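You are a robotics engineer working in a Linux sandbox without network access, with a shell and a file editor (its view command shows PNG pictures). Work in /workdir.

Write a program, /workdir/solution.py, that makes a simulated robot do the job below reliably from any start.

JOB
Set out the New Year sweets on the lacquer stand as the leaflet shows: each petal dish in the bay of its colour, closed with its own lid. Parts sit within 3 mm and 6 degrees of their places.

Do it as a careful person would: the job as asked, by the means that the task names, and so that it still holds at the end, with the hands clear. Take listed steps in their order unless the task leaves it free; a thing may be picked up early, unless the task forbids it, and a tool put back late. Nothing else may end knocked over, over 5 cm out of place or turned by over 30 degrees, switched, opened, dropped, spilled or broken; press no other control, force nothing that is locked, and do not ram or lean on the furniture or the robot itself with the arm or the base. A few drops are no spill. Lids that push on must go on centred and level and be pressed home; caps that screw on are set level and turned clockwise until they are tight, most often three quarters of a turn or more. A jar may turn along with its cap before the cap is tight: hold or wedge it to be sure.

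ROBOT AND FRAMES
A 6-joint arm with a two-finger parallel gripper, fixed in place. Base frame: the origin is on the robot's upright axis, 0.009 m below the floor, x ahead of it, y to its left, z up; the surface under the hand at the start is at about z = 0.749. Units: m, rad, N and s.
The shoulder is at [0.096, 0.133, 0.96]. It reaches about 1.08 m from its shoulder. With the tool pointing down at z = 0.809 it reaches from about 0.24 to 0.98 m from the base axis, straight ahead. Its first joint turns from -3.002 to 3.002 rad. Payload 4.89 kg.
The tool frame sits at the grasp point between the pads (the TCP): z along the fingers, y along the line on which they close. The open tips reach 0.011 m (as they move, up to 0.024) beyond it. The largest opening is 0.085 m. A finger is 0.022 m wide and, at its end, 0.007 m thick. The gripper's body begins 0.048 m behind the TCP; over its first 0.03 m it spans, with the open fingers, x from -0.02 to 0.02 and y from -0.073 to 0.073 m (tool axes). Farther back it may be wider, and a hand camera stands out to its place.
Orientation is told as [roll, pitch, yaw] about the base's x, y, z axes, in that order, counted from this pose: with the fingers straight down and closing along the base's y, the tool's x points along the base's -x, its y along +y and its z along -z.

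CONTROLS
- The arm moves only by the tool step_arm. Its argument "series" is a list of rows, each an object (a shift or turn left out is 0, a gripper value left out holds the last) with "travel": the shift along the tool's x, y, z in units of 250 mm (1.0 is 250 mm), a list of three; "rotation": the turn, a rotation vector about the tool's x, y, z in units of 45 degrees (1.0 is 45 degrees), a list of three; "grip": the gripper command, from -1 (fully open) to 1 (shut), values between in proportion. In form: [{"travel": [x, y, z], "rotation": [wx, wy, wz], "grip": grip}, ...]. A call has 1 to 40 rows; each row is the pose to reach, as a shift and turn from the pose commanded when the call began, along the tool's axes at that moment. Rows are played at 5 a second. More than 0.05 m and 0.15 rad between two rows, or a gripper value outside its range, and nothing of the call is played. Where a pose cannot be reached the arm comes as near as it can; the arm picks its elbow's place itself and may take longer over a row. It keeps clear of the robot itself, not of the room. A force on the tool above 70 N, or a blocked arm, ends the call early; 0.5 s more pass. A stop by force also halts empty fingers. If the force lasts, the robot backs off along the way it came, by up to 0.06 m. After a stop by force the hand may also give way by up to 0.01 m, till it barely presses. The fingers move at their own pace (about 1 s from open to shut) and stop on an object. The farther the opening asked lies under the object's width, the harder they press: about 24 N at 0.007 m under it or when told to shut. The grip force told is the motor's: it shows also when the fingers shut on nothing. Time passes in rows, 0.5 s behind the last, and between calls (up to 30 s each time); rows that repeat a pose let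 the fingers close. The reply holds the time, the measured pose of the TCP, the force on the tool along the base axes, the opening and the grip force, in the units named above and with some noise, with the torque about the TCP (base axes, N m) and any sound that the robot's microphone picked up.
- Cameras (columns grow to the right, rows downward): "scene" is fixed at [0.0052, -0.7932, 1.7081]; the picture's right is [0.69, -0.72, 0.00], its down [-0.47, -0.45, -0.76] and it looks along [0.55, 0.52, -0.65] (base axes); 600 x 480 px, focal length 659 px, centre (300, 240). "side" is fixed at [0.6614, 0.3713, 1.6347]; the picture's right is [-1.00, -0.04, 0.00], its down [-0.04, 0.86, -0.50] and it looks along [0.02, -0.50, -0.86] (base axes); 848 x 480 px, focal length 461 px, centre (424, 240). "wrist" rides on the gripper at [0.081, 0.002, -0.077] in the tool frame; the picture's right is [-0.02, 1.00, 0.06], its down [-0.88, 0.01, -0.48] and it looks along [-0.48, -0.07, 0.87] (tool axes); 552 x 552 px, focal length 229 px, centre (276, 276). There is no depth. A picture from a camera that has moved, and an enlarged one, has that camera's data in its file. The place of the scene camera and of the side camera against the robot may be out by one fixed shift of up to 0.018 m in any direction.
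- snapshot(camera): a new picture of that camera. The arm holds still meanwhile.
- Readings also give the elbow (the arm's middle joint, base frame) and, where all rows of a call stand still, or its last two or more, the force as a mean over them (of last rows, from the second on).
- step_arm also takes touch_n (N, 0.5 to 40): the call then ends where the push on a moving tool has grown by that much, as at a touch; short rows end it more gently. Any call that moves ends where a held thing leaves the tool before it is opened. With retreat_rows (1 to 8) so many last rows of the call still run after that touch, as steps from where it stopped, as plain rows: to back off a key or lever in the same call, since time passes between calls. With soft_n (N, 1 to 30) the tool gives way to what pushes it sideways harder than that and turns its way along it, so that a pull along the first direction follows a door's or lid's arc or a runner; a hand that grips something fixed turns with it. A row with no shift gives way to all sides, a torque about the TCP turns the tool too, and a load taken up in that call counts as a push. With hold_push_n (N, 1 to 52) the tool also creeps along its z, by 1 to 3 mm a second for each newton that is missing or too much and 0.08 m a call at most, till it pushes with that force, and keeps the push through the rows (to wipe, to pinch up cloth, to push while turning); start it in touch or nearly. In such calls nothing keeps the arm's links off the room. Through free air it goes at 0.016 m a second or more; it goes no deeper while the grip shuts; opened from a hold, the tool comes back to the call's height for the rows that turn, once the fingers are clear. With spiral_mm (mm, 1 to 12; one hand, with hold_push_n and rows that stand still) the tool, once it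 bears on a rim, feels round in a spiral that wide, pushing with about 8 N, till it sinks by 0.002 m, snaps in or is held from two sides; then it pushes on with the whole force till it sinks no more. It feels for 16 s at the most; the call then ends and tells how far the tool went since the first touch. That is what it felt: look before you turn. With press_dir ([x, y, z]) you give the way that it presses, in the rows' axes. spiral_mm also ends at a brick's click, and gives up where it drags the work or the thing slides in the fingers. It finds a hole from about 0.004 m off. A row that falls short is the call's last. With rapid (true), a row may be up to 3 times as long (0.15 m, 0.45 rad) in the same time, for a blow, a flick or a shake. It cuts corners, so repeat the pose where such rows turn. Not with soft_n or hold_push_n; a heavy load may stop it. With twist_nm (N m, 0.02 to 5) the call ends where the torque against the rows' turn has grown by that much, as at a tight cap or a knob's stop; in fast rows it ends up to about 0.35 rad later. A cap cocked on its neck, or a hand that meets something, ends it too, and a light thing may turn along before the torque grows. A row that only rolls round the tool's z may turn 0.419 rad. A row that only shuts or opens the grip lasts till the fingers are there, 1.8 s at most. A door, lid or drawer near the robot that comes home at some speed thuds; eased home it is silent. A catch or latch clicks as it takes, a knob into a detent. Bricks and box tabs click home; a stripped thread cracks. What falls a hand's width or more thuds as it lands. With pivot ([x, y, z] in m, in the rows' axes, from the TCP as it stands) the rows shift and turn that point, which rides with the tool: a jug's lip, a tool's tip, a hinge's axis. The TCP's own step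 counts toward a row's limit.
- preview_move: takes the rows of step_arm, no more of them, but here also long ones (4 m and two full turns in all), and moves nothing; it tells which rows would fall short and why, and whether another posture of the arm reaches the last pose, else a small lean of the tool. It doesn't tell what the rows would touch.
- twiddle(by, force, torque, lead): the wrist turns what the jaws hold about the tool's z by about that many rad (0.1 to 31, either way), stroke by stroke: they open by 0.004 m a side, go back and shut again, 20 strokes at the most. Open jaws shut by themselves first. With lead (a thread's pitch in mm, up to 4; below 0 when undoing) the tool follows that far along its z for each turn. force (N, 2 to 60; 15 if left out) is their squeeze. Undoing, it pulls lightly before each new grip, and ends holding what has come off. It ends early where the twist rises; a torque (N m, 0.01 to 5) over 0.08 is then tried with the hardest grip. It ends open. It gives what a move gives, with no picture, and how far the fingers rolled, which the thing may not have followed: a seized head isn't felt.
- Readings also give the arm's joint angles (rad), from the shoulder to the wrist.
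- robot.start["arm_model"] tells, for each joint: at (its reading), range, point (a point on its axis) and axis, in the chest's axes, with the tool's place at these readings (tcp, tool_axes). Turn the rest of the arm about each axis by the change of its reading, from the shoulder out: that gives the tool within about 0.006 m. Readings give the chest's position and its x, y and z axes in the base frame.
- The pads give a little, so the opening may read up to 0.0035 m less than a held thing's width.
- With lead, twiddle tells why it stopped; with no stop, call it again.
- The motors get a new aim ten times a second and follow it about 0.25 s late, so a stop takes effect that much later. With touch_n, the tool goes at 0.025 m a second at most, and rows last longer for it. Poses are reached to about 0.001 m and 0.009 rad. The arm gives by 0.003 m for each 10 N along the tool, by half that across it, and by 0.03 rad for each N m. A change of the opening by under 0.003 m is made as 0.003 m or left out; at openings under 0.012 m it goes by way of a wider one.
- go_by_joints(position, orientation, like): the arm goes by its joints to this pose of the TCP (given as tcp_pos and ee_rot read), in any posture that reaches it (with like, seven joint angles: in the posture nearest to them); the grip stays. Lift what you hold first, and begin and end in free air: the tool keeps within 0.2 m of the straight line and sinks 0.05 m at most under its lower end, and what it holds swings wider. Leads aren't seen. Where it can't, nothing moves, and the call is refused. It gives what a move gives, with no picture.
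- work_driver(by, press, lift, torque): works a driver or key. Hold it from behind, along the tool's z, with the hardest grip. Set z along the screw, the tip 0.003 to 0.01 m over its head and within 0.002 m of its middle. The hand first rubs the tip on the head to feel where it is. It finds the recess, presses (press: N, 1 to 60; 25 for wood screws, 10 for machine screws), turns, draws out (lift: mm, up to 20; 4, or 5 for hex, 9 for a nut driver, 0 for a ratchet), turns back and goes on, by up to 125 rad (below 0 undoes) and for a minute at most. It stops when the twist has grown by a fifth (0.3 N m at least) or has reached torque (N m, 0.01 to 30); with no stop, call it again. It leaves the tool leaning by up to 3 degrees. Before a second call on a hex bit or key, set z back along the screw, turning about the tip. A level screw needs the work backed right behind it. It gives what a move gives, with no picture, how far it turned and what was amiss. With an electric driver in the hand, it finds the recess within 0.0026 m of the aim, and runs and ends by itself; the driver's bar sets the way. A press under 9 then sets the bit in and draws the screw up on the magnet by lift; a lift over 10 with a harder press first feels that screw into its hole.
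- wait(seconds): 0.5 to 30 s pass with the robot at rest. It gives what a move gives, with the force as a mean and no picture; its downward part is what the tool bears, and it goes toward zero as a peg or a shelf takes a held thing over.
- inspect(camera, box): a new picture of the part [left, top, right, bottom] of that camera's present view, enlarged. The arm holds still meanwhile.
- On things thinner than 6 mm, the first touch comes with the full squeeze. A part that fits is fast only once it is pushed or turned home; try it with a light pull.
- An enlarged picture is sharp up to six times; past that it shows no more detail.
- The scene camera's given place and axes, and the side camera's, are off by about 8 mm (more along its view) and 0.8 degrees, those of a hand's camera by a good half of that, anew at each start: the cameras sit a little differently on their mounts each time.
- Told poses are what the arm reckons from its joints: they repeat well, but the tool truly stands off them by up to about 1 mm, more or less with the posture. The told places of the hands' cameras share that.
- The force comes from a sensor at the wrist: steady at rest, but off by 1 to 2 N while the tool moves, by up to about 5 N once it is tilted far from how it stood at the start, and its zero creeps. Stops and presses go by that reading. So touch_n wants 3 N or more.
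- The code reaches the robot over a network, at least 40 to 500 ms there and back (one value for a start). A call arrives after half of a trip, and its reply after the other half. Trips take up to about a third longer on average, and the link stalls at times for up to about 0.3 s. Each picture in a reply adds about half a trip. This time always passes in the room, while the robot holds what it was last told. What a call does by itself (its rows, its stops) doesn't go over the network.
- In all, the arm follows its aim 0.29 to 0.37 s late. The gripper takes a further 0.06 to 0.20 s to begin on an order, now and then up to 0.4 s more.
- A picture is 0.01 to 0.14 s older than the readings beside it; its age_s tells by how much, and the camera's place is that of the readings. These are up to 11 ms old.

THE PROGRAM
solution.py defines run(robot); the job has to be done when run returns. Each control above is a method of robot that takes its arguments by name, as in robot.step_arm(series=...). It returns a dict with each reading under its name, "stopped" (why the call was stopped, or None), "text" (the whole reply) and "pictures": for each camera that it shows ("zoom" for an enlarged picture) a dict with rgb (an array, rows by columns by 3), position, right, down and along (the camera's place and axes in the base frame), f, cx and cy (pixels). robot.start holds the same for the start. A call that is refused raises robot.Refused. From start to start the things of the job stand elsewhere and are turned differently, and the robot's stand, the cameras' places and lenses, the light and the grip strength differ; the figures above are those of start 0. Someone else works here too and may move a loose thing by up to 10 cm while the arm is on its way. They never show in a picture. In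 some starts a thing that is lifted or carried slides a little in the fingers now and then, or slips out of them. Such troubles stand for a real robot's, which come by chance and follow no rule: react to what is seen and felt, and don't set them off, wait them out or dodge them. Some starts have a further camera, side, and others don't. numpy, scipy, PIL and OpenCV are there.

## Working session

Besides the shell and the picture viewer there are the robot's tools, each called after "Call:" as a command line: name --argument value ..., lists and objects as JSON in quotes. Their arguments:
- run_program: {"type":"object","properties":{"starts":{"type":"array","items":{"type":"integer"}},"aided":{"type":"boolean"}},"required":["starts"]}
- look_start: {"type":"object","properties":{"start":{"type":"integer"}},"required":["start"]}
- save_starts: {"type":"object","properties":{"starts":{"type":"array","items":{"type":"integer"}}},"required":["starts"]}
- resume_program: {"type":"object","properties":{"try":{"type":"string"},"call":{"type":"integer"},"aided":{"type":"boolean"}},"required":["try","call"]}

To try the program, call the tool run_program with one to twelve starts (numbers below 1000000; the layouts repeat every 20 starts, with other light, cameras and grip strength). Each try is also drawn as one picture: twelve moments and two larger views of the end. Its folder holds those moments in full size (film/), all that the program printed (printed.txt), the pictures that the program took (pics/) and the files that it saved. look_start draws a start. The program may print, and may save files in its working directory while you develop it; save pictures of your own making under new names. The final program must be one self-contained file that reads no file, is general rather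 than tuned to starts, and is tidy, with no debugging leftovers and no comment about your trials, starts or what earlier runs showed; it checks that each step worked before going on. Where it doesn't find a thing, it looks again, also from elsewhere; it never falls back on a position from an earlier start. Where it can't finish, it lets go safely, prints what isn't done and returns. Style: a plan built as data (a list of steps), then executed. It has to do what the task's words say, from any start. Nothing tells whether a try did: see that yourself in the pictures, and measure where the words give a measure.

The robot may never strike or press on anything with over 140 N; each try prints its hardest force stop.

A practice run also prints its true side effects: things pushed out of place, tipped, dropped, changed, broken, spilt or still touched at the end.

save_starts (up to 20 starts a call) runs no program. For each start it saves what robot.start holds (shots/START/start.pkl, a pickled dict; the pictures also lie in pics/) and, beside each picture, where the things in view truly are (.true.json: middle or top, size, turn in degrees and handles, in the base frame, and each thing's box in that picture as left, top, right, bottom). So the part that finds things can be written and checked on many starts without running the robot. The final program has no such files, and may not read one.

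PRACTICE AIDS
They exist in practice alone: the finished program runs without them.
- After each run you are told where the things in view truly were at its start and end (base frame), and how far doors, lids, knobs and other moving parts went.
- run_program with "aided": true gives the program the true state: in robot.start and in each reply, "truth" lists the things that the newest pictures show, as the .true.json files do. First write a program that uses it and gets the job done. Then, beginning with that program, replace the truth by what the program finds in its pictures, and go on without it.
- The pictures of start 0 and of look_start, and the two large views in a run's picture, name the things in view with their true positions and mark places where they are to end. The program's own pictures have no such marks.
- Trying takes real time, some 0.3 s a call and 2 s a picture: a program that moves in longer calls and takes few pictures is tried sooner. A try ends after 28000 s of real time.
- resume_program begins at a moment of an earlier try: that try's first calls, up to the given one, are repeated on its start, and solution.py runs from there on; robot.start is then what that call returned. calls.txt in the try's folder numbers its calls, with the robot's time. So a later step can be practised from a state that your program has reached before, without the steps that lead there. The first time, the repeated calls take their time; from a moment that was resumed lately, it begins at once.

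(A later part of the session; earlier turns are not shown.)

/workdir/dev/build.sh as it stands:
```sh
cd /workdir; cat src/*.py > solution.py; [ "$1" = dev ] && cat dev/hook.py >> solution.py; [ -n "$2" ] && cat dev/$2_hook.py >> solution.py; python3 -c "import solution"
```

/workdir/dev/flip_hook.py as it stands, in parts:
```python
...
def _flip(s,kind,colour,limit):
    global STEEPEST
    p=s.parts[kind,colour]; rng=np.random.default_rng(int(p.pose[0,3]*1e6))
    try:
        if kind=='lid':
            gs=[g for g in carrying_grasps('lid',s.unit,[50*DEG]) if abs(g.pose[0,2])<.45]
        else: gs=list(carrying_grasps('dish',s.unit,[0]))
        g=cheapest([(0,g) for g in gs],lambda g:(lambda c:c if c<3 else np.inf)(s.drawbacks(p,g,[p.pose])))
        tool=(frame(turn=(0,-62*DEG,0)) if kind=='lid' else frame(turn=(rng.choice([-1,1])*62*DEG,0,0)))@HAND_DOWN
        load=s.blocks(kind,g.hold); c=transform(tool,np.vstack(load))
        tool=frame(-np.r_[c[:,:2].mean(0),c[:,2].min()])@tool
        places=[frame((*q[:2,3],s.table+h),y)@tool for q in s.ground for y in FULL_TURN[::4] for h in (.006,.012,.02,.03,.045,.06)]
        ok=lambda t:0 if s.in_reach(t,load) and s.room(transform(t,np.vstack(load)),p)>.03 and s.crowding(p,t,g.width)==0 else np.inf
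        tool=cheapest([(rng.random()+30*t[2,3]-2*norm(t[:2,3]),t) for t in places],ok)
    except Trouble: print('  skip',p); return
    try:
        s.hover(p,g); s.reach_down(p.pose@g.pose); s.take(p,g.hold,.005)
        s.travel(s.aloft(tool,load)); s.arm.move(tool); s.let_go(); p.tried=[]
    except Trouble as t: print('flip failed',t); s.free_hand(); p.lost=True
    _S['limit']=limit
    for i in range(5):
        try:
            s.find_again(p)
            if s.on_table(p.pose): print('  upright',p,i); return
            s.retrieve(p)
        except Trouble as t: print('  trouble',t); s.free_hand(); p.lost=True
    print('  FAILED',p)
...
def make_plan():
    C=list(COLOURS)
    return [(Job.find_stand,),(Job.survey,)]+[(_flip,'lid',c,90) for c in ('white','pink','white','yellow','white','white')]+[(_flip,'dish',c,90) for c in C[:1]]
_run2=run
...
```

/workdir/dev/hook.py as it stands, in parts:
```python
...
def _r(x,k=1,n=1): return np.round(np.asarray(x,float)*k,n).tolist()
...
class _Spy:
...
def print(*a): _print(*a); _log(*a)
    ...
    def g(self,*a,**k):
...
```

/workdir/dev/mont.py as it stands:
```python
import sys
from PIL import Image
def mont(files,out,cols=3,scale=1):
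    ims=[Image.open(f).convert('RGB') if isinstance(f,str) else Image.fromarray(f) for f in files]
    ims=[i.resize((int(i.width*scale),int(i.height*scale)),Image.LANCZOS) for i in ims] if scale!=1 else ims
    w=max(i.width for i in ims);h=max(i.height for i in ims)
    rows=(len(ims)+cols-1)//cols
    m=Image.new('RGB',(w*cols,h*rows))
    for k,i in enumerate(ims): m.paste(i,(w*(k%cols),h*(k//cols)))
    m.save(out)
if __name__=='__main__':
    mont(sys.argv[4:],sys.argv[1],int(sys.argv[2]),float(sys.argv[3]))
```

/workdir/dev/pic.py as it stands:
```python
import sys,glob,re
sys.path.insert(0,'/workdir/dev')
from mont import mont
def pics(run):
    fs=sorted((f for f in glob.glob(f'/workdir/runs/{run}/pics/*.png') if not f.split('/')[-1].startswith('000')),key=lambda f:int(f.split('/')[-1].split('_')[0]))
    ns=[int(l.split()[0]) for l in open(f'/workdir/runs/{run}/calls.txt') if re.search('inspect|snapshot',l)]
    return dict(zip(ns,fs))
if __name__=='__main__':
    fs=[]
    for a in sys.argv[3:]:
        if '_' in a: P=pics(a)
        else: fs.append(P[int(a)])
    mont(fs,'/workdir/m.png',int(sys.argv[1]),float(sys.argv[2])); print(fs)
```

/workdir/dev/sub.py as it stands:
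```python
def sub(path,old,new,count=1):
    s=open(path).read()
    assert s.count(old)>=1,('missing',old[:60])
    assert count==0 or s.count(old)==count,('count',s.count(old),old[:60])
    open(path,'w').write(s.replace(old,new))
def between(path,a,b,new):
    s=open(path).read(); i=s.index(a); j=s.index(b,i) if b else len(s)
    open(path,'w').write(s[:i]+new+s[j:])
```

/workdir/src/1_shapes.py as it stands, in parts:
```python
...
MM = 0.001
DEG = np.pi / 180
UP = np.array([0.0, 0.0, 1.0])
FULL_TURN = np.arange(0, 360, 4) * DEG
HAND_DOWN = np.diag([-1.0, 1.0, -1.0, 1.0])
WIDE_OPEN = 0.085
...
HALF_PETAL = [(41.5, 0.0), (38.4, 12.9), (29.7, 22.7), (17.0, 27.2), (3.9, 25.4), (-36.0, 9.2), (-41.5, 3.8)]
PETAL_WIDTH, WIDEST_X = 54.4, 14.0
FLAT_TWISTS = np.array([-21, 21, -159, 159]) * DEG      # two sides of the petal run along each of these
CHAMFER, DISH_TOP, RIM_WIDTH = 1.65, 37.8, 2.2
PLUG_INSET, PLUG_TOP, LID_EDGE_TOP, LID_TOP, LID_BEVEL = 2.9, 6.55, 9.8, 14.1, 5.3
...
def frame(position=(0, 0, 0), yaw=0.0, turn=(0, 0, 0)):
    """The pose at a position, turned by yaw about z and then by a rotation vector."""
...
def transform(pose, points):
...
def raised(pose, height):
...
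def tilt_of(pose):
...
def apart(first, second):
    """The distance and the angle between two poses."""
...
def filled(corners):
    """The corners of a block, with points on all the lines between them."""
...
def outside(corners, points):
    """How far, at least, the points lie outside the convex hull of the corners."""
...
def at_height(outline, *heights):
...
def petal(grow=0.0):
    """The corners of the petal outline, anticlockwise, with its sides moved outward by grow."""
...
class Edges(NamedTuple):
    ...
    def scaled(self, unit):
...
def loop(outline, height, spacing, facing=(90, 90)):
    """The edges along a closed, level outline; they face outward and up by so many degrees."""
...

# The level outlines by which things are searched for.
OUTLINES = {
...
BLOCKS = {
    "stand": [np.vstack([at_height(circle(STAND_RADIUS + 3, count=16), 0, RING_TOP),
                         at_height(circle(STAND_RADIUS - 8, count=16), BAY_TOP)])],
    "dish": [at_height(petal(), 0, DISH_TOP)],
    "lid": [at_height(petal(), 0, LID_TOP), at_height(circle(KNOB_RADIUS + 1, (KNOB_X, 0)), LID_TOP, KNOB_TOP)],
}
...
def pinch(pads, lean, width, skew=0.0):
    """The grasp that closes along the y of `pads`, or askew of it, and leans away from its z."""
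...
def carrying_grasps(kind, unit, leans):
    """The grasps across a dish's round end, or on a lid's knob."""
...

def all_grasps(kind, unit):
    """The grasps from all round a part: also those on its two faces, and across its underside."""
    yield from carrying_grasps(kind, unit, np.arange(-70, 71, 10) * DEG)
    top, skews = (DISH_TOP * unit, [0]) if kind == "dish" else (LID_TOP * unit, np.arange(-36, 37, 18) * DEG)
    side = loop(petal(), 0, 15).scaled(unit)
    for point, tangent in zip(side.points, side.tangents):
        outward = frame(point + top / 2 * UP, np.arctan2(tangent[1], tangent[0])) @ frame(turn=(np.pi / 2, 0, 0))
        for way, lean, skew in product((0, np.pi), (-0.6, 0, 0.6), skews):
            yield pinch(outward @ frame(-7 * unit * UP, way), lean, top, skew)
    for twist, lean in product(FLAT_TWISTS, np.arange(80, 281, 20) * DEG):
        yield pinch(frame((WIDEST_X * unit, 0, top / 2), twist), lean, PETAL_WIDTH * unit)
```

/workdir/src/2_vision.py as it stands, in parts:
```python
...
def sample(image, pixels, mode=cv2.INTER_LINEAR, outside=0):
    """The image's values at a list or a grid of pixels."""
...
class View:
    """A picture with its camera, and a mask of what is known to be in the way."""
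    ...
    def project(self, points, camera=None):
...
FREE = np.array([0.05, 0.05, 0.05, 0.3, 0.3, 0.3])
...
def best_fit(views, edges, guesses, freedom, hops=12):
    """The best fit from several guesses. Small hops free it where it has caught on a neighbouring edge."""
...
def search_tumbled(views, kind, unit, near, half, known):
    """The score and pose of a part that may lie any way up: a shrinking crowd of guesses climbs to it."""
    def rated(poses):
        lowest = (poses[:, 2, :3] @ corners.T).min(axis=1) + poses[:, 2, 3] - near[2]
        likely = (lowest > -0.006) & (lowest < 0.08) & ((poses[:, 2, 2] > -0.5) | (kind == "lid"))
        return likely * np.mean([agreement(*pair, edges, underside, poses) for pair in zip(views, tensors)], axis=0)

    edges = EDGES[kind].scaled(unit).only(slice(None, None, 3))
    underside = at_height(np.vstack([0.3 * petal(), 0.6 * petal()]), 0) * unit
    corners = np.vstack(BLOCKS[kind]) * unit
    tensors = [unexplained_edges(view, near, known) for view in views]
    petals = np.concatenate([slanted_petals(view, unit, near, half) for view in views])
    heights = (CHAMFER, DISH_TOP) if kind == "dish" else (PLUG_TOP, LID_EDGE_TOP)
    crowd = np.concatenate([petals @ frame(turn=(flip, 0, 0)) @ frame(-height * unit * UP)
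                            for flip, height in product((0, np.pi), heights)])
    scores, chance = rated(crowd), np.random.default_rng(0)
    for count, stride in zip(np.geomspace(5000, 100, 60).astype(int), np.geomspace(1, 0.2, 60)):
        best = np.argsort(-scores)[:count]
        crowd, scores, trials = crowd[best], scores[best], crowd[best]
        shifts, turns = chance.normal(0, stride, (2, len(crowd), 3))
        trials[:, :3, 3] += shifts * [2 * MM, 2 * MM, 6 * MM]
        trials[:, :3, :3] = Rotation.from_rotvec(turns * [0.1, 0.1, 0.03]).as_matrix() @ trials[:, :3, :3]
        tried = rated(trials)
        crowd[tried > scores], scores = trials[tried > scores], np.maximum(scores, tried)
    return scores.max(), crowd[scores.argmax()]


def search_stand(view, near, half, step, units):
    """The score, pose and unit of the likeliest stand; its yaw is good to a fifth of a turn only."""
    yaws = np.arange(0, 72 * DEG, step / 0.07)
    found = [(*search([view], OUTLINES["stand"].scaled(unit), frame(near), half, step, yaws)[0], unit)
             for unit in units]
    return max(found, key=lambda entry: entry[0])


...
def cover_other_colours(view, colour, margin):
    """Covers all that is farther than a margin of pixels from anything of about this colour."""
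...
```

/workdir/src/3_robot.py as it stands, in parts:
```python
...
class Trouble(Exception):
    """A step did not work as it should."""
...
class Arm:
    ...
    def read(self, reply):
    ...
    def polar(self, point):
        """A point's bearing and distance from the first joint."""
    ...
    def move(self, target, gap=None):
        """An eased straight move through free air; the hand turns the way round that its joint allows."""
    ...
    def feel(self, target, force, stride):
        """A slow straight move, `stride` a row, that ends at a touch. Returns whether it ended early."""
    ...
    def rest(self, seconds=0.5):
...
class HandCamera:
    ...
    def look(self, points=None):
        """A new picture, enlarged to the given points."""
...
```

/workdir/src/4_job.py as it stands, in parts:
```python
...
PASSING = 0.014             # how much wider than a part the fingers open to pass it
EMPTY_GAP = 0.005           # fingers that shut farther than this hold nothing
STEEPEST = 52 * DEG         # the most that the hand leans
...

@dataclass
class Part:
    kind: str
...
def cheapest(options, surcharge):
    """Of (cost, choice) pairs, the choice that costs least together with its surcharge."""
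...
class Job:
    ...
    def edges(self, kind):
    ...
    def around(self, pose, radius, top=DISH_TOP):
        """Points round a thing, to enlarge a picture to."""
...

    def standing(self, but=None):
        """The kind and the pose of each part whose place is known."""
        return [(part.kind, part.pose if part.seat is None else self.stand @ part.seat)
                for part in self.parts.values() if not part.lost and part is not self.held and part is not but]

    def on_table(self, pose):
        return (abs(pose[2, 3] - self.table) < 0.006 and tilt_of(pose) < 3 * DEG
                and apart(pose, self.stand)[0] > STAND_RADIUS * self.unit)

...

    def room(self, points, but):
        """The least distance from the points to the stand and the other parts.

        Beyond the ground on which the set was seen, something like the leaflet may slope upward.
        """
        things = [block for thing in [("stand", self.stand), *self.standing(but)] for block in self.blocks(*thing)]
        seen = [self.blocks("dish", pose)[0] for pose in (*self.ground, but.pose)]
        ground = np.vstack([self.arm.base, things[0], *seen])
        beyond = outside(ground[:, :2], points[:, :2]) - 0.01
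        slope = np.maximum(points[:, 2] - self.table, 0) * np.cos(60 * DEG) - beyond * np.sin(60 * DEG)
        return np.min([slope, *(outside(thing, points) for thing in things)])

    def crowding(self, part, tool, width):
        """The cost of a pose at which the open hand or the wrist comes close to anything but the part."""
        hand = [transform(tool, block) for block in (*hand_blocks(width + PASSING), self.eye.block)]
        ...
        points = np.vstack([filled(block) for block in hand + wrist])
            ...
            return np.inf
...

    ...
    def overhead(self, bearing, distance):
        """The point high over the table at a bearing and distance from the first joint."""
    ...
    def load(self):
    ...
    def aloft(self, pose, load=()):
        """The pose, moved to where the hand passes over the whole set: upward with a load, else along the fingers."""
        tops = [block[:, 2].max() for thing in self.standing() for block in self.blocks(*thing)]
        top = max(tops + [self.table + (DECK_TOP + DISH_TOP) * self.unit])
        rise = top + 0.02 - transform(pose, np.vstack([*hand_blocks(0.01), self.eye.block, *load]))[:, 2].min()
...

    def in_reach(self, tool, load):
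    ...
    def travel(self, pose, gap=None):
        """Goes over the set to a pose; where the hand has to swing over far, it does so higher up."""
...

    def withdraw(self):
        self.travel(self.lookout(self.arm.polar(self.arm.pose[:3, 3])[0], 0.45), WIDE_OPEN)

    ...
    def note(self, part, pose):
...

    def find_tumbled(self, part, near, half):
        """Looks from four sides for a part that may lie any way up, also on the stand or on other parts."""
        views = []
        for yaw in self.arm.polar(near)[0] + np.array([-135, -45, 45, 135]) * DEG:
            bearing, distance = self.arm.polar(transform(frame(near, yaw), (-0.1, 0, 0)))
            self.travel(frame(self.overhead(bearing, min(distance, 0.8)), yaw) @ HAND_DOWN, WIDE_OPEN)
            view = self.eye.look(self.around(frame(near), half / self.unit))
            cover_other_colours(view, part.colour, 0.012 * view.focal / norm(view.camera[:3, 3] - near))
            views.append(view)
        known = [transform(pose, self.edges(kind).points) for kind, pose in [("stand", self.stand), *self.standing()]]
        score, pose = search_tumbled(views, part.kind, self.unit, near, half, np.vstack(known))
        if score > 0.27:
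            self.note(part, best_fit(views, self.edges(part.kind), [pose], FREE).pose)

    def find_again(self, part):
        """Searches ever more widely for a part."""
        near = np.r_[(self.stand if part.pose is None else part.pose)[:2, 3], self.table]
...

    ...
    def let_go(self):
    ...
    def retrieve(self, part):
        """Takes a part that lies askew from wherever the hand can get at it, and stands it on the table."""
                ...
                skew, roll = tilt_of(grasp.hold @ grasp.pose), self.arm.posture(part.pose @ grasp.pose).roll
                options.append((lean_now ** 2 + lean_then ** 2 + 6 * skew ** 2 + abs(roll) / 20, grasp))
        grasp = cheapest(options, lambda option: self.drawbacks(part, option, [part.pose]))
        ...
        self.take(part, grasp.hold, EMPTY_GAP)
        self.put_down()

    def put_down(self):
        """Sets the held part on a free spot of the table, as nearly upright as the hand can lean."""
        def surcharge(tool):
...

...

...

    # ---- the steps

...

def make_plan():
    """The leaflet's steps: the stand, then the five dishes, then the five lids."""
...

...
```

Call:
run_program --starts '[100,101,111,113,114,118]' --aided true

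```text
start 100: the program ran to its end; ended at 641 s after 428 calls; force stops 0; side effects: none; picture: runs/014_start100/film.png
truly, at the start (base frame, m): lacquer sweets stand middle [0.655, -0.121, 0.762], turned -99.0 degrees; pink petal dish middle [0.415, -0.196, 0.768], turned -49.0 degrees; pink petal lid middle [0.79, -0.375, 0.765], turned -178.0 degrees; yellow petal dish middle [0.643, -0.353, 0.768], turned 42.0 degrees; yellow petal lid middle [0.579, 0.211, 0.765], turned 62.0 degrees; green petal dish middle [0.832, -0.275, 0.768], turned -57.0 degrees; green petal lid middle [0.877, -0.105, 0.765], turned -92.0 degrees; blue petal dish middle [0.809, 0.178, 0.768], turned 143.0 degrees; blue petal lid middle [0.9, 0.088, 0.765], turned -139.0 degrees; white petal dish middle [0.673, 0.098, 0.768], turned 4.0 degrees; white petal lid middle [0.69, -0.481, 0.765], turned 153.0 degrees
truly, at the end (base frame, m): lacquer sweets stand middle [0.655, -0.121, 0.762], turned -99.0 degrees; pink petal dish middle [0.735, -0.133, 0.784], turned -9.0 degrees; pink petal lid middle [0.735, -0.133, 0.813], turned -9.0 degrees; yellow petal dish middle [0.691, -0.049, 0.784], turned 63.0 degrees; yellow petal lid middle [0.691, -0.049, 0.813], turned 62.0 degrees; green petal dish middle [0.598, -0.064, 0.784], turned 135.0 degrees; green petal lid middle [0.597, -0.064, 0.813], turned 134.0 degrees; blue petal dish middle [0.584, -0.157, 0.784], turned -153.0 degrees; blue petal lid middle [0.584, -0.157, 0.813], turned -153.0 degrees; white petal dish middle [0.668, -0.201, 0.784], turned -81.0 degrees; white petal lid middle [0.668, -0.2, 0.813], turned -81.0 degrees
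stand belief shifted 61.0 48.0
Setting out the blue dish: FORCED DROP.
retrieve the blue dish tilt 0.0
stand belief shifted 38.0 46.0
Setting out the white lid: FORCED DROP.
retrieve the white lid tilt 133.0
stand belief shifted 60.0 -17.0
stand belief shifted 61.0 6.0
All five dishes are set out and closed.
END worst [1.2 1.  0. ]

start 101: the program ran to its end; ended at 1117 s after 607 calls; force stops 0; side effects: km dish2 is still touched; picture: runs/014_start101/film.png
truly, at the start (base frame, m): lacquer sweets stand middle [0.589, 0.361, 0.753], turned -38.0 degrees; pink petal dish middle [0.4, 0.477, 0.758], turned 22.0 degrees; pink petal lid middle [0.838, 0.231, 0.756], turned 112.0 degrees; yellow petal dish middle [0.687, 0.105, 0.758], turned -173.0 degrees; yellow petal lid middle [0.235, 0.532, 0.756], turned -127.0 degrees; green petal dish middle [0.628, 0.002, 0.758], turned 76.0 degrees; green petal lid middle [0.677, 0.538, 0.756], turned 142.0 degrees; blue petal dish middle [0.358, 0.58, 0.758], turned -78.0 degrees; blue petal lid middle [0.788, 0.06, 0.756], turned -129.0 degrees; white petal dish middle [0.565, 0.666, 0.758], turned 82.0 degrees; white petal lid middle [0.836, 0.352, 0.756], turned 113.0 degrees
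truly, at the end (base frame, m): lacquer sweets stand middle [0.589, 0.361, 0.753], turned -38.0 degrees; pink petal dish middle [0.642, 0.426, 0.776], turned 51.0 degrees; pink petal lid middle [0.838, 0.231, 0.756], turned 112.0 degrees; yellow petal dish middle [0.544, 0.431, 0.776], turned 124.0 degrees; yellow petal lid middle [0.235, 0.532, 0.756], turned -127.0 degrees; green petal dish middle [0.51, 0.338, 0.776], turned -165.0 degrees; green petal lid middle [0.565, 0.373, 0.79], turned 148.0 degrees; blue petal dish middle [0.586, 0.279, 0.776], turned -92.0 degrees; blue petal lid middle [0.586, 0.279, 0.804], turned -92.0 degrees; white petal dish middle [0.666, 0.332, 0.776], turned -21.0 degrees; white petal lid middle [0.666, 0.331, 0.804], turned -21.0 degrees; leaflet middle [0.858, 0.591, 0.868], turned -54.0 degrees
Setting out the white dish: FORCED DROP.
retrieve the white dish tilt 0.0
Setting out the blue dish: it slipped out of the fingers.
Setting out the green dish: FORCED DROP.
retrieve the green dish tilt 16.0
stand belief shifted 95.0 48.0
Setting out the yellow dish: FORCED DROP.
retrieve the yellow dish tilt 0.0
Setting out the yellow dish: it slipped out of the fingers.
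retrieve the yellow dish tilt 0.0
Setting out the yellow dish: it slipped out of the fingers.
retrieve the yellow dish tilt 0.0
retrieve the yellow dish tilt 0.0
stand belief shifted 69.0 16.0
Setting out the pink dish: FORCED DROP.
retrieve the pink dish tilt 24.0
stand belief shifted 69.0 -54.0
Setting out the blue lid: it is not where it was.
stand belief shifted 47.0 -33.0
Setting out the green lid: FORCED DROP.
retrieve the green lid tilt 177.0
Setting out the green lid: it is out of reach.
Freeing the hand: it is out of reach.
Freeing the hand: it is out of reach.
Freeing the hand: it is out of reach.
Stopped: the hand could not be freed.
Freeing the hand: it is out of reach.
Freeing the hand: it is out of reach.
Freeing the hand: it is out of reach.
Stopped: the hand could not be freed.
Not set out: the green lid, the yellow lid, the pink lid.
BAD pink lid (282.2, 60.0, 0)
BAD yellow lid (328.2, 109.0, 0)
BAD green lid (66.8, 48.0, 52)
END worst [328.2 109.   52. ]

start 111: the program ran to its end; ended at 961 s after 597 calls; force stops 0; side effects: none; picture: runs/014_start111/film.png
truly, at the start (base frame, m): lacquer sweets stand middle [0.576, -0.231, 0.762], turned 141.0 degrees; pink petal dish middle [0.686, -0.49, 0.766], turned 143.0 degrees; pink petal lid middle [0.841, -0.331, 0.764], turned 73.0 degrees; yellow petal dish middle [0.91, -0.165, 0.766], turned 64.0 degrees; yellow petal lid middle [0.311, -0.465, 0.764], turned 138.0 degrees; green petal dish middle [0.507, -0.609, 0.766], turned -148.0 degrees; green petal lid middle [0.442, -0.424, 0.764], turned 69.0 degrees; blue petal dish middle [0.757, -0.089, 0.766], turned 158.0 degrees; blue petal lid middle [0.838, -0.034, 0.764], turned 146.0 degrees; white petal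 dish middle [0.607, -0.569, 0.766], turned -145.0 degrees; white petal lid middle [0.591, 0.077, 0.764], turned 43.0 degrees
truly, at the end (base frame, m): lacquer sweets stand middle [0.576, -0.231, 0.762], turned 141.0 degrees; pink petal dish middle [0.529, -0.289, 0.782], turned -129.0 degrees; pink petal lid middle [0.529, -0.29, 0.808], turned -129.0 degrees; yellow petal dish middle [0.617, -0.293, 0.782], turned -57.0 degrees; yellow petal lid middle [0.617, -0.293, 0.808], turned -57.0 degrees; green petal dish middle [0.648, -0.211, 0.782], turned 15.0 degrees; green petal lid middle [0.648, -0.211, 0.808], turned 16.0 degrees; blue petal dish middle [0.579, -0.156, 0.782], turned 87.0 degrees; blue petal lid middle [0.579, -0.157, 0.808], turned 87.0 degrees; white petal dish middle [0.506, -0.205, 0.782], turned 159.0 degrees; white petal lid middle [0.506, -0.205, 0.808], turned 159.0 degrees
Setting out the white dish: FORCED DROP.
retrieve the white dish tilt 1.0
retrieve the white dish tilt 20.0
retrieve the white dish tilt 14.0
retrieve the white dish tilt 28.0
stand belief shifted 96.0 5.0
Setting out the blue dish: FORCED DROP.
retrieve the blue dish tilt 1.0
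Setting out the pink dish: FORCED DROP.
retrieve the pink dish tilt 15.0
stand belief shifted 83.0 -24.0
stand belief shifted 71.0 -45.0
All five dishes are set out and closed.
END worst [1.2 1.  0. ]

start 113: the program ran to its end; ended at 1688 s after 740 calls; force stops 0; side effects: km dish2 is still touched; km dish3 is still touched; picture: runs/014_start113/film.png
truly, at the start (base frame, m): lacquer sweets stand middle [0.394, 0.498, 0.761], turned -43.0 degrees; pink petal dish middle [0.698, 0.244, 0.767], turned 23.0 degrees; pink petal lid middle [0.12, 0.728, 0.764], turned 160.0 degrees; yellow petal dish middle [0.73, 0.462, 0.767], turned -128.0 degrees; yellow petal lid middle [0.157, 0.599, 0.764], turned -41.0 degrees; green petal dish middle [0.414, 0.73, 0.767], turned 90.0 degrees; green petal lid middle [0.645, 0.386, 0.764], turned -14.0 degrees; blue petal dish middle [0.304, 0.76, 0.767], turned -18.0 degrees; blue petal lid middle [0.619, 0.129, 0.764], turned 147.0 degrees; white petal dish middle [0.541, 0.283, 0.767], turned -124.0 degrees; white petal lid middle [0.037, 0.558, 0.764], turned 79.0 degrees
truly, at the end (base frame, m): lacquer sweets stand middle [0.394, 0.497, 0.761], turned -43.0 degrees; pink petal dish middle [0.449, 0.557, 0.784], turned 47.0 degrees; pink petal lid middle [0.12, 0.728, 0.764], turned 160.0 degrees; yellow petal dish middle [0.354, 0.569, 0.784], turned 120.0 degrees; yellow petal lid middle [0.157, 0.599, 0.764], turned -41.0 degrees; green petal dish middle [0.345, 0.446, 0.792], turned -128.0 degrees; green petal lid middle [0.645, 0.386, 0.764], turned -14.0 degrees; blue petal dish middle [0.385, 0.416, 0.787], turned -97.0 degrees; blue petal lid middle [0.431, 0.431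, 0.785], turned -61.0 degrees; white petal dish middle [0.468, 0.464, 0.784], turned -25.0 degrees; white petal lid middle [0.468, 0.464, 0.812], turned -25.0 degrees; leaflet middle [0.647, 0.775, 0.885], turned -42.0 degrees
the green dish tilt 16.0
Setting out the green dish: the fingers met something on the way down.
retrieve the green dish tilt 16.0
Setting out the green dish: the fingers met something on the way down.
retrieve the green dish tilt 16.0
Setting out the green dish: the fingers met something on the way down.
retrieve the green dish tilt 16.0
Setting out the green dish: the fingers met something on the way down.
retrieve the green dish tilt 16.0
Setting out the green dish: the fingers met something on the way down.
retrieve the green dish tilt 16.0
Setting out the green dish: the fingers met something on the way down.
retrieve the green dish tilt 16.0
Setting out the green dish: the fingers met something on the way down.
Setting out the pink dish: FORCED DROP.
retrieve the pink dish tilt 25.0
retrieve the green dish tilt 16.0
Setting out the green dish: the fingers met something on the way down.
retrieve the green dish tilt 16.0
Setting out the green dish: the fingers met something on the way down.
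retrieve the green dish tilt 16.0
Setting out the green dish: the fingers met something on the way down.
retrieve the green dish tilt 16.0
Setting out the green dish: the fingers met something on the way down.
retrieve the green dish tilt 16.0
Setting out the green dish: the fingers met something on the way down.
retrieve the green dish tilt 16.0
Setting out the green dish: the fingers met something on the way down.
retrieve the green dish tilt 16.0
Setting out the green dish: the fingers met something on the way down.
retrieve the green dish tilt 16.0
Setting out the green dish: the fingers met something on the way down.
retrieve the green dish tilt 16.0
Setting out the green dish: the fingers met something on the way down.
stand belief shifted 2.0 40.0
Setting out the blue lid: FORCED DROP.
retrieve the blue lid tilt 175.0
Setting out the blue lid: it is out of reach.
Freeing the hand: it is out of reach.
Freeing the hand: it is out of reach.
Freeing the hand: it is out of reach.
Stopped: the hand could not be freed.
Freeing the hand: it is out of reach.
Freeing the hand: it is out of reach.
Freeing the hand: it is out of reach.
Stopped: the hand could not be freed.
Not set out: the green dish, the blue lid, the green lid, the yellow lid, the pink lid.
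BAD green dish (48.1, 41.0, 17)
BAD blue dish (4.1, 0.0, 6)
BAD pink lid (374.6, 113.0, 0)
BAD yellow lid (205.3, 160.0, 0)
BAD green lid (348.1, 155.0, 0)
BAD blue lid (56.2, 36.0, 15)
END worst [374.6 160.   17. ]

start 114: the program ran to its end; ended at 3015 s after 1530 calls; force stops 0; side effects: none; picture: runs/014_start114/film.png
truly, at the start (base frame, m): lacquer sweets stand middle [0.625, -0.09, 0.744], turned -87.0 degrees; pink petal dish middle [0.384, 0.102, 0.749], turned 142.0 degrees; pink petal lid middle [0.754, 0.131, 0.746], turned -115.0 degrees; yellow petal dish middle [0.584, 0.342, 0.749], turned 137.0 degrees; yellow petal lid middle [0.736, -0.439, 0.746], turned -162.0 degrees; green petal dish middle [0.523, 0.187, 0.749], turned -17.0 degrees; green petal lid middle [0.549, -0.344, 0.746], turned 81.0 degrees; blue petal dish middle [0.692, 0.183, 0.749], turned 10.0 degrees; blue petal lid middle [0.821, -0.179, 0.746], turned -161.0 degrees; white petal dish middle [0.742, -0.277, 0.749], turned -155.0 degrees; white petal lid middle [0.639, -0.332, 0.746], turned -171.0 degrees
truly, at the end (base frame, m): 
dish: it is not where it was.
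Setting out the blue dish: it is not where it was.
Setting out the green dish: FORCED DROP.
retrieve the green dish tilt 2.0
Setting out the yellow dish: FORCED DROP.
retrieve the yellow dish tilt 89.0
Setting out the yellow dish: it is not where it was.
Setting out the yellow dish: it is not where it was.
retrieve the yellow dish tilt 0.0
Setting out the yellow dish: it is not where it was.
Setting out the yellow dish: it is not where it was.
Setting out the yellow dish: it is not where it was.
Setting out the yellow dish: it is not where it was.
Setting out the pink dish: FORCED DROP.
retrieve the pink dish tilt 22.0
Setting out the blue dish: it is not where it was.
Setting out the blue dish: it is not where it was.
Setting out the blue dish: it is not where it was.
Setting out the blue dish: it is not where it was.
retrieve the blue dish tilt 0.0
Setting out the blue dish: it is not where it was.
Setting out the blue dish: it is not where it was.
Setting out the blue dish: it is not where it was.
Setting out the blue dish: it is not where it was.
Setting out the yellow dish: it is not where it was.
Setting out the yellow dish: it is not where it was.
Setting out the yellow dish: it is not where it was.
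Setting out the yellow dish: it is not where it was.
retrieve the yellow dish tilt 0.0
Setting out the yellow dish: it is not where it was.
Setting out the yellow dish: it is not where it was.
Setting out the yellow dish: it is not where it was.
Setting out the yellow dish: it is not where it was.
stand belief shifted 52.0 -43.0
Setting out the pink lid: FORCED DROP.
retrieve the pink lid tilt 33.0
retrieve the pink lid tilt 0.0
retrieve the pink lid tilt 0.0
retrieve the pink lid tilt 0.0
retrieve the pink lid tilt 0.0
retrieve the pink lid tilt 0.0
retrieve the pink lid tilt 0.0
retrieve the pink lid tilt 0.0
retrieve the pink lid tilt 0.0
retrieve the pink lid tilt 0.0
retrieve the pink lid tilt 0.0
retrieve the pink lid tilt 0.0
retrieve the pink lid tilt 0.0
retrieve the pink lid tilt 0.0
retrieve the pink lid tilt 0.0
retrieve the pink lid tilt 0.0
retrieve the pink lid tilt 0.0
Not set out: the blue dish, the yellow dish, the blue lid, the yellow lid, the pink lid.
BAD yellow dish (244.1, 147.0, 180)
BAD blue dish (303.0, 165.0, 180)
BAD pink lid (228.7, 118.0, 0)
BAD yellow lid (430.7, 123.0, 0)
BAD green lid (296.7, 66.0, 0)
BAD blue lid (259.2, 20.0, 0)
BAD white lid (180.5, 102.0, 0)
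END worst [430.7 165.  180. ]

start 118: the program ran to its end; ended at 796 s after 472 calls; force stops 0; side effects: none; picture: runs/014_start118/film.png
truly, at the start (base frame, m): lacquer sweets stand middle [0.474, 0.372, 0.747], turned -70.0 degrees; pink petal dish middle [0.529, -0.062, 0.751], turned 148.0 degrees; pink petal lid middle [0.246, 0.681, 0.749], turned 46.0 degrees; yellow petal dish middle [0.682, 0.415, 0.751], turned 122.0 degrees; yellow petal lid middle [0.793, 0.266, 0.749], turned 33.0 degrees; green petal dish middle [0.562, 0.081, 0.751], turned -158.0 degrees; green petal lid middle [0.479, 0.746, 0.749], turned 92.0 degrees; blue petal dish middle [0.649, 0.191, 0.751], turned -146.0 degrees; blue petal lid middle [0.523, 0.606, 0.749], turned -68.0 degrees; white petal dish middle [0.226, 0.462, 0.751], turned 122.0 degrees; white petal lid middle [0.346, 0.556, 0.749], turned -137.0 degrees
truly, at the end (base frame, m): lacquer sweets stand middle [0.474, 0.372, 0.747], turned -70.0 degrees; pink petal dish middle [0.545, 0.397, 0.767], turned 20.0 degrees; pink petal lid middle [0.545, 0.397, 0.792], turned 20.0 degrees; yellow petal dish middle [0.473, 0.446, 0.767], turned 91.0 degrees; yellow petal lid middle [0.472, 0.447, 0.792], turned 91.0 degrees; green petal dish middle [0.403, 0.393, 0.767], turned 164.0 degrees; green petal lid middle [0.403, 0.393, 0.792], turned 164.0 degrees; blue petal dish middle [0.433, 0.311, 0.767], turned -124.0 degrees; blue petal lid middle [0.434, 0.311, 0.792], turned -124.0 degrees; white petal dish middle [0.52, 0.314, 0.767], turned -52.0 degrees; white petal lid middle [0.52, 0.314, 0.792], turned -52.0 degrees
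stand belief shifted 93.0 -1.0
Setting out the green lid: FORCED DROP.
retrieve the green lid tilt 0.0
stand belief shifted 32.0 -42.0
Setting out the yellow lid: FORCED DROP.
retrieve the yellow lid tilt 14.0
Setting out the pink lid: FORCED DROP.
retrieve the pink lid tilt 129.0
All five dishes are set out and closed.
END worst [1.9 1.  0. ]
```

```bash
cd /workdir && f(){ grep -v "fit_on_table\|sighting\|track_stand\|fit_askew\|hold \[\|press \|SEAT True\|check_seat\|changed by as\|tumbled score" runs/014_start$1/log.txt | cut -c1-140 | awk "/$2/&&!s{s=1} s&&n<$3{print;n++}"; echo; }; f 114 "blue dish: FORCED" 9; f 114 "yellow dish: FORCED" 12; f 114 "pink lid: FORCED" 21; f 113 "green dish: FORCED" 26; f 111 "white dish: FORCED" 26
```

```text
[86 155s] Setting out the blue dish: FORCED DROP.
[107 192s]    fit find_tumbled 0.52 [451.6, -256.2, 750.2] yaw 60.5 tilt 88.6
[107 192s]   tumbled False ([0.467, -0.265, 0.752], 60.0, 90)
[107 192s] retrieve the blue dish tilt 89.0
[109 216s]   hover skew 0.0 twist 138.0 lean 90.0 tool lean 18.0 w 33.8 crowd 0.0
[112 222s]   took gap 0.0336
[120 242s]   put down [749.1, -194.9, 827.1] lean 52.0
[144 280s]    fit find_tumbled 0.57 [740.5, -275.4, 750.4] yaw 25.6 tilt 88.8
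[144 280s]   tumbled False ([0.749, -0.292, 0.752], 26.0, 90)

[394 696s] Setting out the yellow dish: FORCED DROP.
[418 738s]    fit find_tumbled 0.47 [577.7, 88.8, 750.8] yaw -0.4 tilt 89.0
[418 738s]   tumbled False ([0.578, 0.07, 0.752], 0.0, 90)
[418 738s] retrieve the yellow dish tilt 89.0
[419 757s]   hover skew 0.0 twist -27.0 lean 90.0 tool lean 3.0 w 33.8 crowd 0.0
[422 763s]   took gap 0.0336
[430 784s]   put down [608.3, 176.0, 826.7] lean 52.0
[444 806s]   hover skew 0.0 twist -21.0 lean 0.0 tool lean 0.0 w 48.6 crowd 0.0
[445 806s]    fit sight 0.78 [542.6, 189.9, 729.6] yaw -76.4 tilt 0.0
[448 810s]    fit sight 0.66 [542.9, 189.9, 730.1] yaw -76.5 tilt 0.0
[448 810s] Setting out the yellow dish: it is not where it was.
[464 837s]   hover skew 0.0 twist -21.0 lean 0.0 tool lean 0.0 w 48.6 crowd 0.0

[1050 1770s] Setting out the pink lid: FORCED DROP.
[1069 1804s]    fit find_tumbled 0.76 [670.2, -60.9, 756.1] yaw 43.6 tilt 33.3
[1069 1804s]   tumbled False ([0.754, 0.131, 0.746], -115.0, 0)
[1069 1804s] retrieve the pink lid tilt 33.0
[1071 1832s]   hover skew 0.0 twist -90.0 lean 20.0 tool lean 14.0 w 13.9 crowd 0.0
[1074 1838s]   took gap 0.014
[1082 1854s]   put down [538.8, 172.9, 850.5] lean 20.0
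[1099 1883s]    fit find_tumbled 0.89 [519.4, 183.0, 765.4] yaw 48.7 tilt 0.1
[1099 1883s]   tumbled False ([0.754, 0.131, 0.746], -115.0, 0)
[1099 1883s] retrieve the pink lid tilt 0.0
[1100 1907s]   hover skew 0.0 twist -30.0 lean 0.0 tool lean 0.0 w 13.9 crowd 0.0
[1103 1913s]   took gap 0.014
[1109 1924s]   put down [522.2, 187.4, 848.1] lean 0.0
[1126 1952s]    fit find_tumbled 0.89 [517.6, 183.0, 765.4] yaw 48.5 tilt 0.1
[1126 1952s]   tumbled False ([0.754, 0.131, 0.746], -115.0, 0)
[1126 1952s] retrieve the pink lid tilt 0.0
[1127 1976s]   hover skew 0.0 twist -60.0 lean 0.0 tool lean 0.0 w 13.9 crowd 0.0
[1130 1982s]   took gap 0.014
[1136 1993s]   put down [523.0, 187.6, 848.0] lean 0.0
[1153 2021s]    fit find_tumbled 0.86 [519.2, 183.4, 765.5] yaw 48.0 tilt 0.3
[1153 2021s]   tumbled False ([0.754, 0.131, 0.746], -115.0, 0)

[180 334s] Setting out the green dish: FORCED DROP.
[196 364s]    fit find_tumbled 0.72 [346.1, 456.9, 772.6] yaw -142.2 tilt 16.4
[196 364s]   tumbled False ([0.348, 0.453, 0.791], -142.0, 16)
[196 364s] retrieve the green dish tilt 16.0
[198 386s]   hover skew 0.0 twist 159.0 lean 10.0 tool lean 17.0 w 55.4 crowd 5.5
[200 390s] Setting out the green dish: the fingers met something on the way down.
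[217 420s]    fit find_tumbled 0.78 [346.2, 456.7, 772.7] yaw -142.3 tilt 16.3
[217 420s]   tumbled False ([0.348, 0.453, 0.791], -142.0, 16)
[217 420s] retrieve the green dish tilt 16.0
[218 436s]   hover skew 0.0 twist -21.0 lean 20.0 tool lean 22.0 w 55.4 crowd 5.4
[220 440s] Setting out the green dish: the fingers met something on the way down.
[237 473s]    fit find_tumbled 0.78 [346.2, 456.7, 772.7] yaw -142.2 tilt 16.2
[237 473s]   tumbled False ([0.348, 0.453, 0.791], -142.0, 16)
[237 473s] retrieve the green dish tilt 16.0
[239 494s]   hover skew 0.0 twist 159.0 lean 10.0 tool lean 17.0 w 55.4 crowd 5.5
[241 498s] Setting out the green dish: the fingers met something on the way down.
[258 528s]    fit find_tumbled 0.79 [346.2, 456.8, 772.7] yaw -142.3 tilt 16.4
[258 528s]   tumbled False ([0.348, 0.453, 0.791], -142.0, 16)
[258 528s] retrieve the green dish tilt 16.0
[261 551s]   hover skew 0.0 twist 159.0 lean 30.0 tool lean 30.0 w 55.4 crowd 5.6
[263 555s] Setting out the green dish: the fingers met something on the way down.
[281 587s]    fit find_tumbled 0.76 [346.2, 456.7, 772.7] yaw -142.1 tilt 16.1
[281 587s]   tumbled False ([0.348, 0.453, 0.791], -142.0, 16)
[281 587s] retrieve the green dish tilt 16.0
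[282 604s]   hover skew 0.0 twist -21.0 lean 20.0 tool lean 21.0 w 55.4 crowd 5.4
[284 607s] Setting out the green dish: the fingers met something on the way down.

[67 112s] Setting out the white dish: FORCED DROP.
[88 149s]    fit find_tumbled 0.67 [558.8, -217.0, 775.3] yaw 138.7 tilt 1.5
[88 149s]   tumbled False ([0.56, -0.218, 0.792], 139.0, 1)
[88 149s] retrieve the white dish tilt 1.0
[89 169s]   hover skew 0.0 twist -159.0 lean 0.0 tool lean 2.0 w 50.7 crowd 0.0
[92 175s]   took gap 0.05
[98 188s]   put down [434.3, -418.4, 844.5] lean 0.0
[120 216s]    fit find_tumbled 0.71 [431.6, -471.5, 756.3] yaw 162.9 tilt 20.0
[120 216s]   tumbled False ([0.433, -0.478, 0.772], 163.0, 20)
[120 216s] retrieve the white dish tilt 20.0
[121 236s]   hover skew 0.0 twist 159.0 lean 0.0 tool lean 20.0 w 50.7 crowd 0.2
[124 242s]   took gap 0.0504
[130 254s]   put down [432.4, -422.0, 844.0] lean 0.0
[152 282s]    fit find_tumbled 0.63 [454.9, -456.5, 758.9] yaw 141.7 tilt 13.9
[152 282s]   tumbled False ([0.459, -0.46, 0.775], 142.0, 14)
[152 282s] retrieve the white dish tilt 14.0
[153 301s]   hover skew 0.0 twist 159.0 lean 20.0 tool lean 8.0 w 50.7 crowd 0.0
[156 307s]   took gap 0.0504
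[162 319s]   put down [426.5, -406.1, 846.9] lean 20.0
[183 348s]    fit find_tumbled 0.61 [443.6, -463.0, 758.8] yaw 151.1 tilt 28.1
[183 348s]   tumbled False ([0.443, -0.472, 0.773], 151.0, 28)
[183 348s] retrieve the white dish tilt 28.0
[185 367s]   hover skew 0.0 twist -159.0 lean 20.0 tool lean 35.0 w 50.7 crowd 0.0
[188 373s]   took gap 0.0504
[196 389s]   put down [448.2, -421.9, 847.1] lean 20.0
[211 404s]   hover skew 0.0 twist 21.0 lean 0.0 tool lean 0.0 w 50.7 crowd 0.0
```

```bash
cd /workdir && python3 - <<'E'
exec(open('/workdir/dev/lib.py').read())
from pic import pics
import json
from PIL import Image
P=pics('014_start114'); ims=[]
for n,c in ((107,(.467,-.265,.752)),(144,(.749,-.292,.752)),(418,(.578,.07,.752))):
    for k in (6,4,2,0):
        f=P[n-k]; j=json.load(open(f[:-3]+'json')); j['rgb']=np.array(Image.open(f).convert('RGB')); v=View(j)
        x,y=v.project(np.array(c)); ims.append(np.array(Image.fromarray(j['rgb']).crop((x-70,y-70,x+70,y+70))))
mont(ims,'m.png',4,2)
E
grep " stand " runs/014_start114/log.txt
```

```text
[21 42s] stand True [625.0, -89.4, 732.1] unit 0.8934 [-1.9, -1.3, 7.0]
[1010 1704s] stand belief shifted 52.0 -43.0
```

View /workdir/m.png

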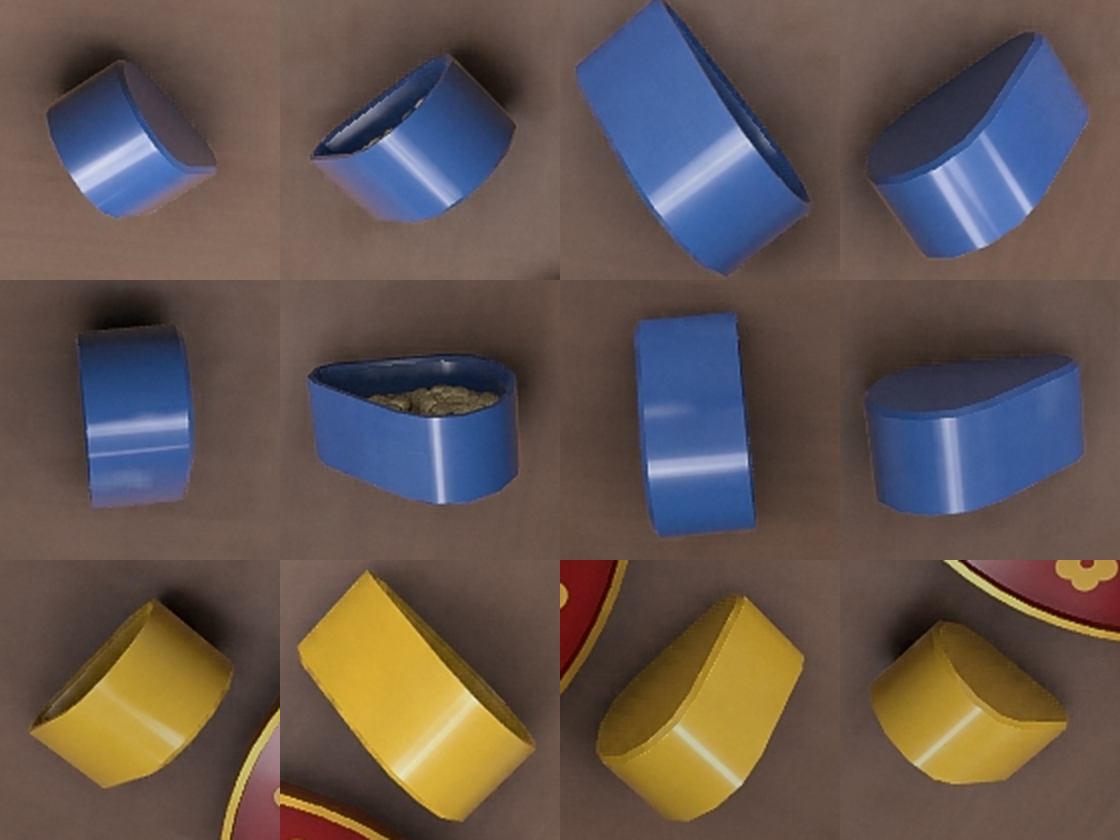

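```bash
cd /workdir && PYTHONPATH=dev python3 - <<'E'
from sub import *
J='src/4_job.py'; S='src/1_shapes.py'; V='src/2_vision.py'
between(S,'def all_grasps',None,'''def all_grasps(kind, unit):
    """The grasps from all round a part: also those on its two faces, across its underside, and on a dish's wall."""
    yield from carrying_grasps(kind, unit, np.arange(-70, 71, 10) * DEG)
    top, skews = (DISH_TOP * unit, [0]) if kind == "dish" else (LID_TOP * unit, np.arange(-36, 37, 18) * DEG)
    side = loop(petal(), 0, 15).scaled(unit)
    for point, tangent in zip(side.points, side.tangents):
        outward = frame(point + top / 2 * UP, np.arctan2(tangent[1], tangent[0])) @ frame(turn=(np.pi / 2, 0, 0))
        for way, lean, skew in product((0, np.pi), (-0.6, 0, 0.6), skews):
            yield pinch(outward @ frame(-7 * unit * UP, way), lean, top, skew)
    for twist in FLAT_TWISTS:
        for lean in np.arange(80, 281, 20) * DEG:
            yield pinch(frame((WIDEST_X * unit, 0, top / 2), twist), lean, PETAL_WIDTH * unit)
        if kind == "dish":
            x, y = np.multiply(LONG_WALL, unit)
            yield pinch(frame((x, y * np.sign(np.tan(twist)), top), twist), 0, RIM_WIDTH * unit)


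''')
sub(S,'PETAL_WIDTH, WIDEST_X = 54.4, 14.0','PETAL_WIDTH, WIDEST_X, LONG_WALL = 54.4, 14.0, (-11.0, 18.2)')
sub(V,'''def search_stand(view''','''def right_way_round(views, pose, unit):
    """A dish on its side has the same outline both ways round; its underside is the face that looks blank."""
    def steepness(view, face):
        ray = transform(inv(face), view.camera[:3, 3])
        return -ray[2] / norm(ray)

    flip = frame(DISH_TOP * unit * UP, turn=(np.pi, 0, 0))
    view, face = max(product(views, (pose, pose @ flip)), key=lambda pair: steepness(*pair))
    colours = sample(cv2.GaussianBlur(view.rgb, (0, 0), 1), view.project(transform(face, UNDERSIDE * unit)))
    plane = np.c_[UNDERSIDE[:, :2], np.ones(len(UNDERSIDE))]
    mottle = norm(colours - plane @ np.linalg.lstsq(plane, colours)[0]) / norm(colours)
    print("MOTTLE", round(mottle, 3), round(steepness(view, face), 2))
    return face if mottle < 0.06 else face @ flip


def search_stand(view''')
sub(V,'''    underside = at_height(np.vstack([0.3 * petal(), 0.6 * petal()]), 0) * unit
    corners = np.vstack(BLOCKS[kind]) * unit
''','''    underside, corners = UNDERSIDE * unit, np.vstack(BLOCKS[kind]) * unit
''')
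sub(S,'''# The level outlines by''','''UNDERSIDE = at_height(np.vstack([0.3 * petal(), 0.6 * petal()]), 0)

# The level outlines by''')
between(J,'    def find_tumbled','    def find_again','''    def find_tumbled(self, part, near, half):
        """Looks from four sides for a part that may lie any way up, also on the stand or on other parts."""
        views = [self.look_across(near, half, yaw, 0.1) for yaw in np.array([-135, -45, 45, 135]) * DEG]
        for view in views:
            cover_other_colours(view, part.colour, 0.012 * view.focal / norm(view.camera[:3, 3] - near))
        known = [transform(pose, self.edges(kind).points) for kind, pose in [("stand", self.stand), *self.standing()]]
        score, pose = search_tumbled(views, part.kind, self.unit, near, half, np.vstack(known))
        if score < 0.27:
            return
        pose = best_fit(views, self.edges(part.kind), [pose], FREE).pose
        if part.kind == "dish" and tilt_of(pose) > 60 * DEG:
            views = [self.look_across(pose[:3, 3], 0.07, yaw, 0.3) for yaw in np.array([70, 0, -70]) * DEG]
            pose = right_way_round(views, pose, self.unit)
        self.note(part, pose)

''')
sub(J,'''    def withdraw(self):''','''    def look_across(self, point, radius, yaw, back):
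        """A view of a spot from high up and so far back, facing by yaw to the left of straight outward."""
        yaw += self.arm.polar(point)[0]
        bearing, distance = self.arm.polar(transform(frame(point, yaw), (-back, 0, 0)))
        self.travel(frame(self.overhead(bearing, min(distance, 0.8)), yaw) @ HAND_DOWN, WIDE_OPEN)
        return self.eye.look(self.around(frame(point), radius / self.unit))

    def withdraw(self):''')
between(J,'    def standing(self','    def on_table','''    def standing(self, but=None, also_lost=False):
        """The kind and the pose of each part whose place is known, or was known last."""
        return [(part.kind, part.pose if part.seat is None else self.stand @ part.seat)
                for part in self.parts.values()
                if part.pose is not None and (also_lost or not part.lost) and part not in (self.held, but)]

''')
sub(J,'@dataclass\n','@dataclass(eq=False)\n')
between(J,'    def room(self','    def crowding','''    def room(self, points, but):
        """The least distance from the points to the stand and the other parts.

        Beyond the ground on which the set was seen, something like the leaflet may slope upward.
        """
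        things = [("stand", self.stand), *self.standing(but, also_lost=True)]
        blocks = [block for thing in things for block in self.blocks(*thing)]
        seen = [self.blocks("dish", pose)[0] for pose in (*self.ground, but.pose)]
        beyond = outside(np.vstack([self.arm.base, blocks[0], *seen])[:, :2], points[:, :2]) - 0.01
        slope = np.maximum(points[:, 2] - self.table, 0) * np.cos(60 * DEG) - beyond * np.sin(60 * DEG)
        return np.min([slope, *(outside(block, points) for block in blocks)])

''')
sub(J,'for thing in self.standing() for block in self.blocks(*thing)]\n        top','for thing in self.standing(also_lost=True) for block in self.blocks(*thing)]\n        top')
between(J,'    def put_down(self','    # ---- the steps','''    def free_spots(self):
        """The spots among those where parts were seen that are roomiest and nearest to the robot."""
        def appeal(spot):
            room = self.room(np.array([spot + 0.01 * UP]), self.held)
            return min(room, 0.09) - 0.1 * self.arm.polar(spot)[1]

        seen = [np.r_[pose[:2, 3], self.table] for pose in self.ground]
        return sorted(np.unique(filled(seen), axis=0), key=appeal)[-3:]

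    def put_down(self):
        """Lowers the held part onto a free spot of the table, as nearly upright as the hand can lean."""
        def surcharge(tool):
            return self.crowding(self.held, tool, self.arm.gap) if self.in_reach(tool, self.load()) else np.inf

        upright, spots, options = inv(self.hold), self.free_spots(), []
        plumb = Rotation.align_vectors(-UP, upright[:3, 2])[0].as_rotvec()
        for lean in (STEEPEST, STEEPEST / 2, DEG):
            tipped = plumb * (1 - lean / max(norm(plumb), lean))
            tool = frame(turn=tipped) @ upright
            corners = transform(tool, np.vstack(self.load()))
            tool = frame(-np.r_[corners[:, :2].mean(axis=0), corners[:, 2].min()]) @ tool
            places = [frame(spot, yaw) @ tool for spot in spots for yaw in FULL_TURN[::6]]
            options += [(10 * norm(tipped) + apart(self.arm.pose, place)[1] / 5, place) for place in places]
        tool = cheapest(options, surcharge)
        self.travel(self.aloft(tool, self.load()))
        self.arm.move(raised(tool, 0.04))
        self.lower(0.055)

    def lower(self, depth=0.1):
        self.arm.feel(raised(self.arm.pose, -depth), 4, 2 * MM)

    def free_hand(self):
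        """Leaves the hand empty and clear; at worst, what it holds is set down right where it is."""
        for set_down in (self.put_down, self.put_down, self.lower):
            try:
                self.arm.rest(1.5)
                if self.held and self.arm.gap > EMPTY_GAP:
                    set_down()
                self.let_go()
                return
            except Trouble as trouble:
                print(f"Freeing the hand: {trouble}.")
        raise Trouble("the hand could not be freed")

''')
sub(J,'''        self.put_down()

    def free_spots''','''        self.put_down()
        self.let_go()

    def free_spots''')
sub(J,'EMPTY_GAP = 0.005','EMPTY_GAP = 0.001')
sub(J,'''                options.append((lean_now ** 2 + lean_then ** 2 + 6 * skew ** 2 + abs(roll) / 20, grasp))''',
'''                by_wall = grasp.width < 0.005
                options.append((lean_now ** 2 + lean_then ** 2 + 6 * skew ** 2 + abs(roll) / 20 + by_wall, grasp))''')
H='dev/flip_hook.py'
sub(H,"[(_flip,'lid',c,90) for c in ('white','pink','white','yellow','white','white')]+[(_flip,'dish',c,90) for c in C[:1]]","[(_flip,'dish',c,90) for c in C]+[(_wall,c) for c in C[:2]]")
sub(H,"*62*DEG,0,0)","*76*DEG,0,0)")
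sub(H,"-2*norm(t[:2,3])","")
sub(H,"def make_plan","""def _wall(s,c):
    global all_grasps
    p=s.parts['dish',c]; ag=all_grasps; all_grasps=lambda k,u:[g for g in ag(k,u) if g.width<.005]
    try: s.retrieve(p); q=p.pose; s.find_again(p); print('  wall',_r(apart(q,p.pose),1e3))
    except Trouble as t: print('  wall',t); s.free_hand()
    all_grasps=ag
def make_plan""")
E
sh dev/build.sh dev flip
```

```text
(no output)
```

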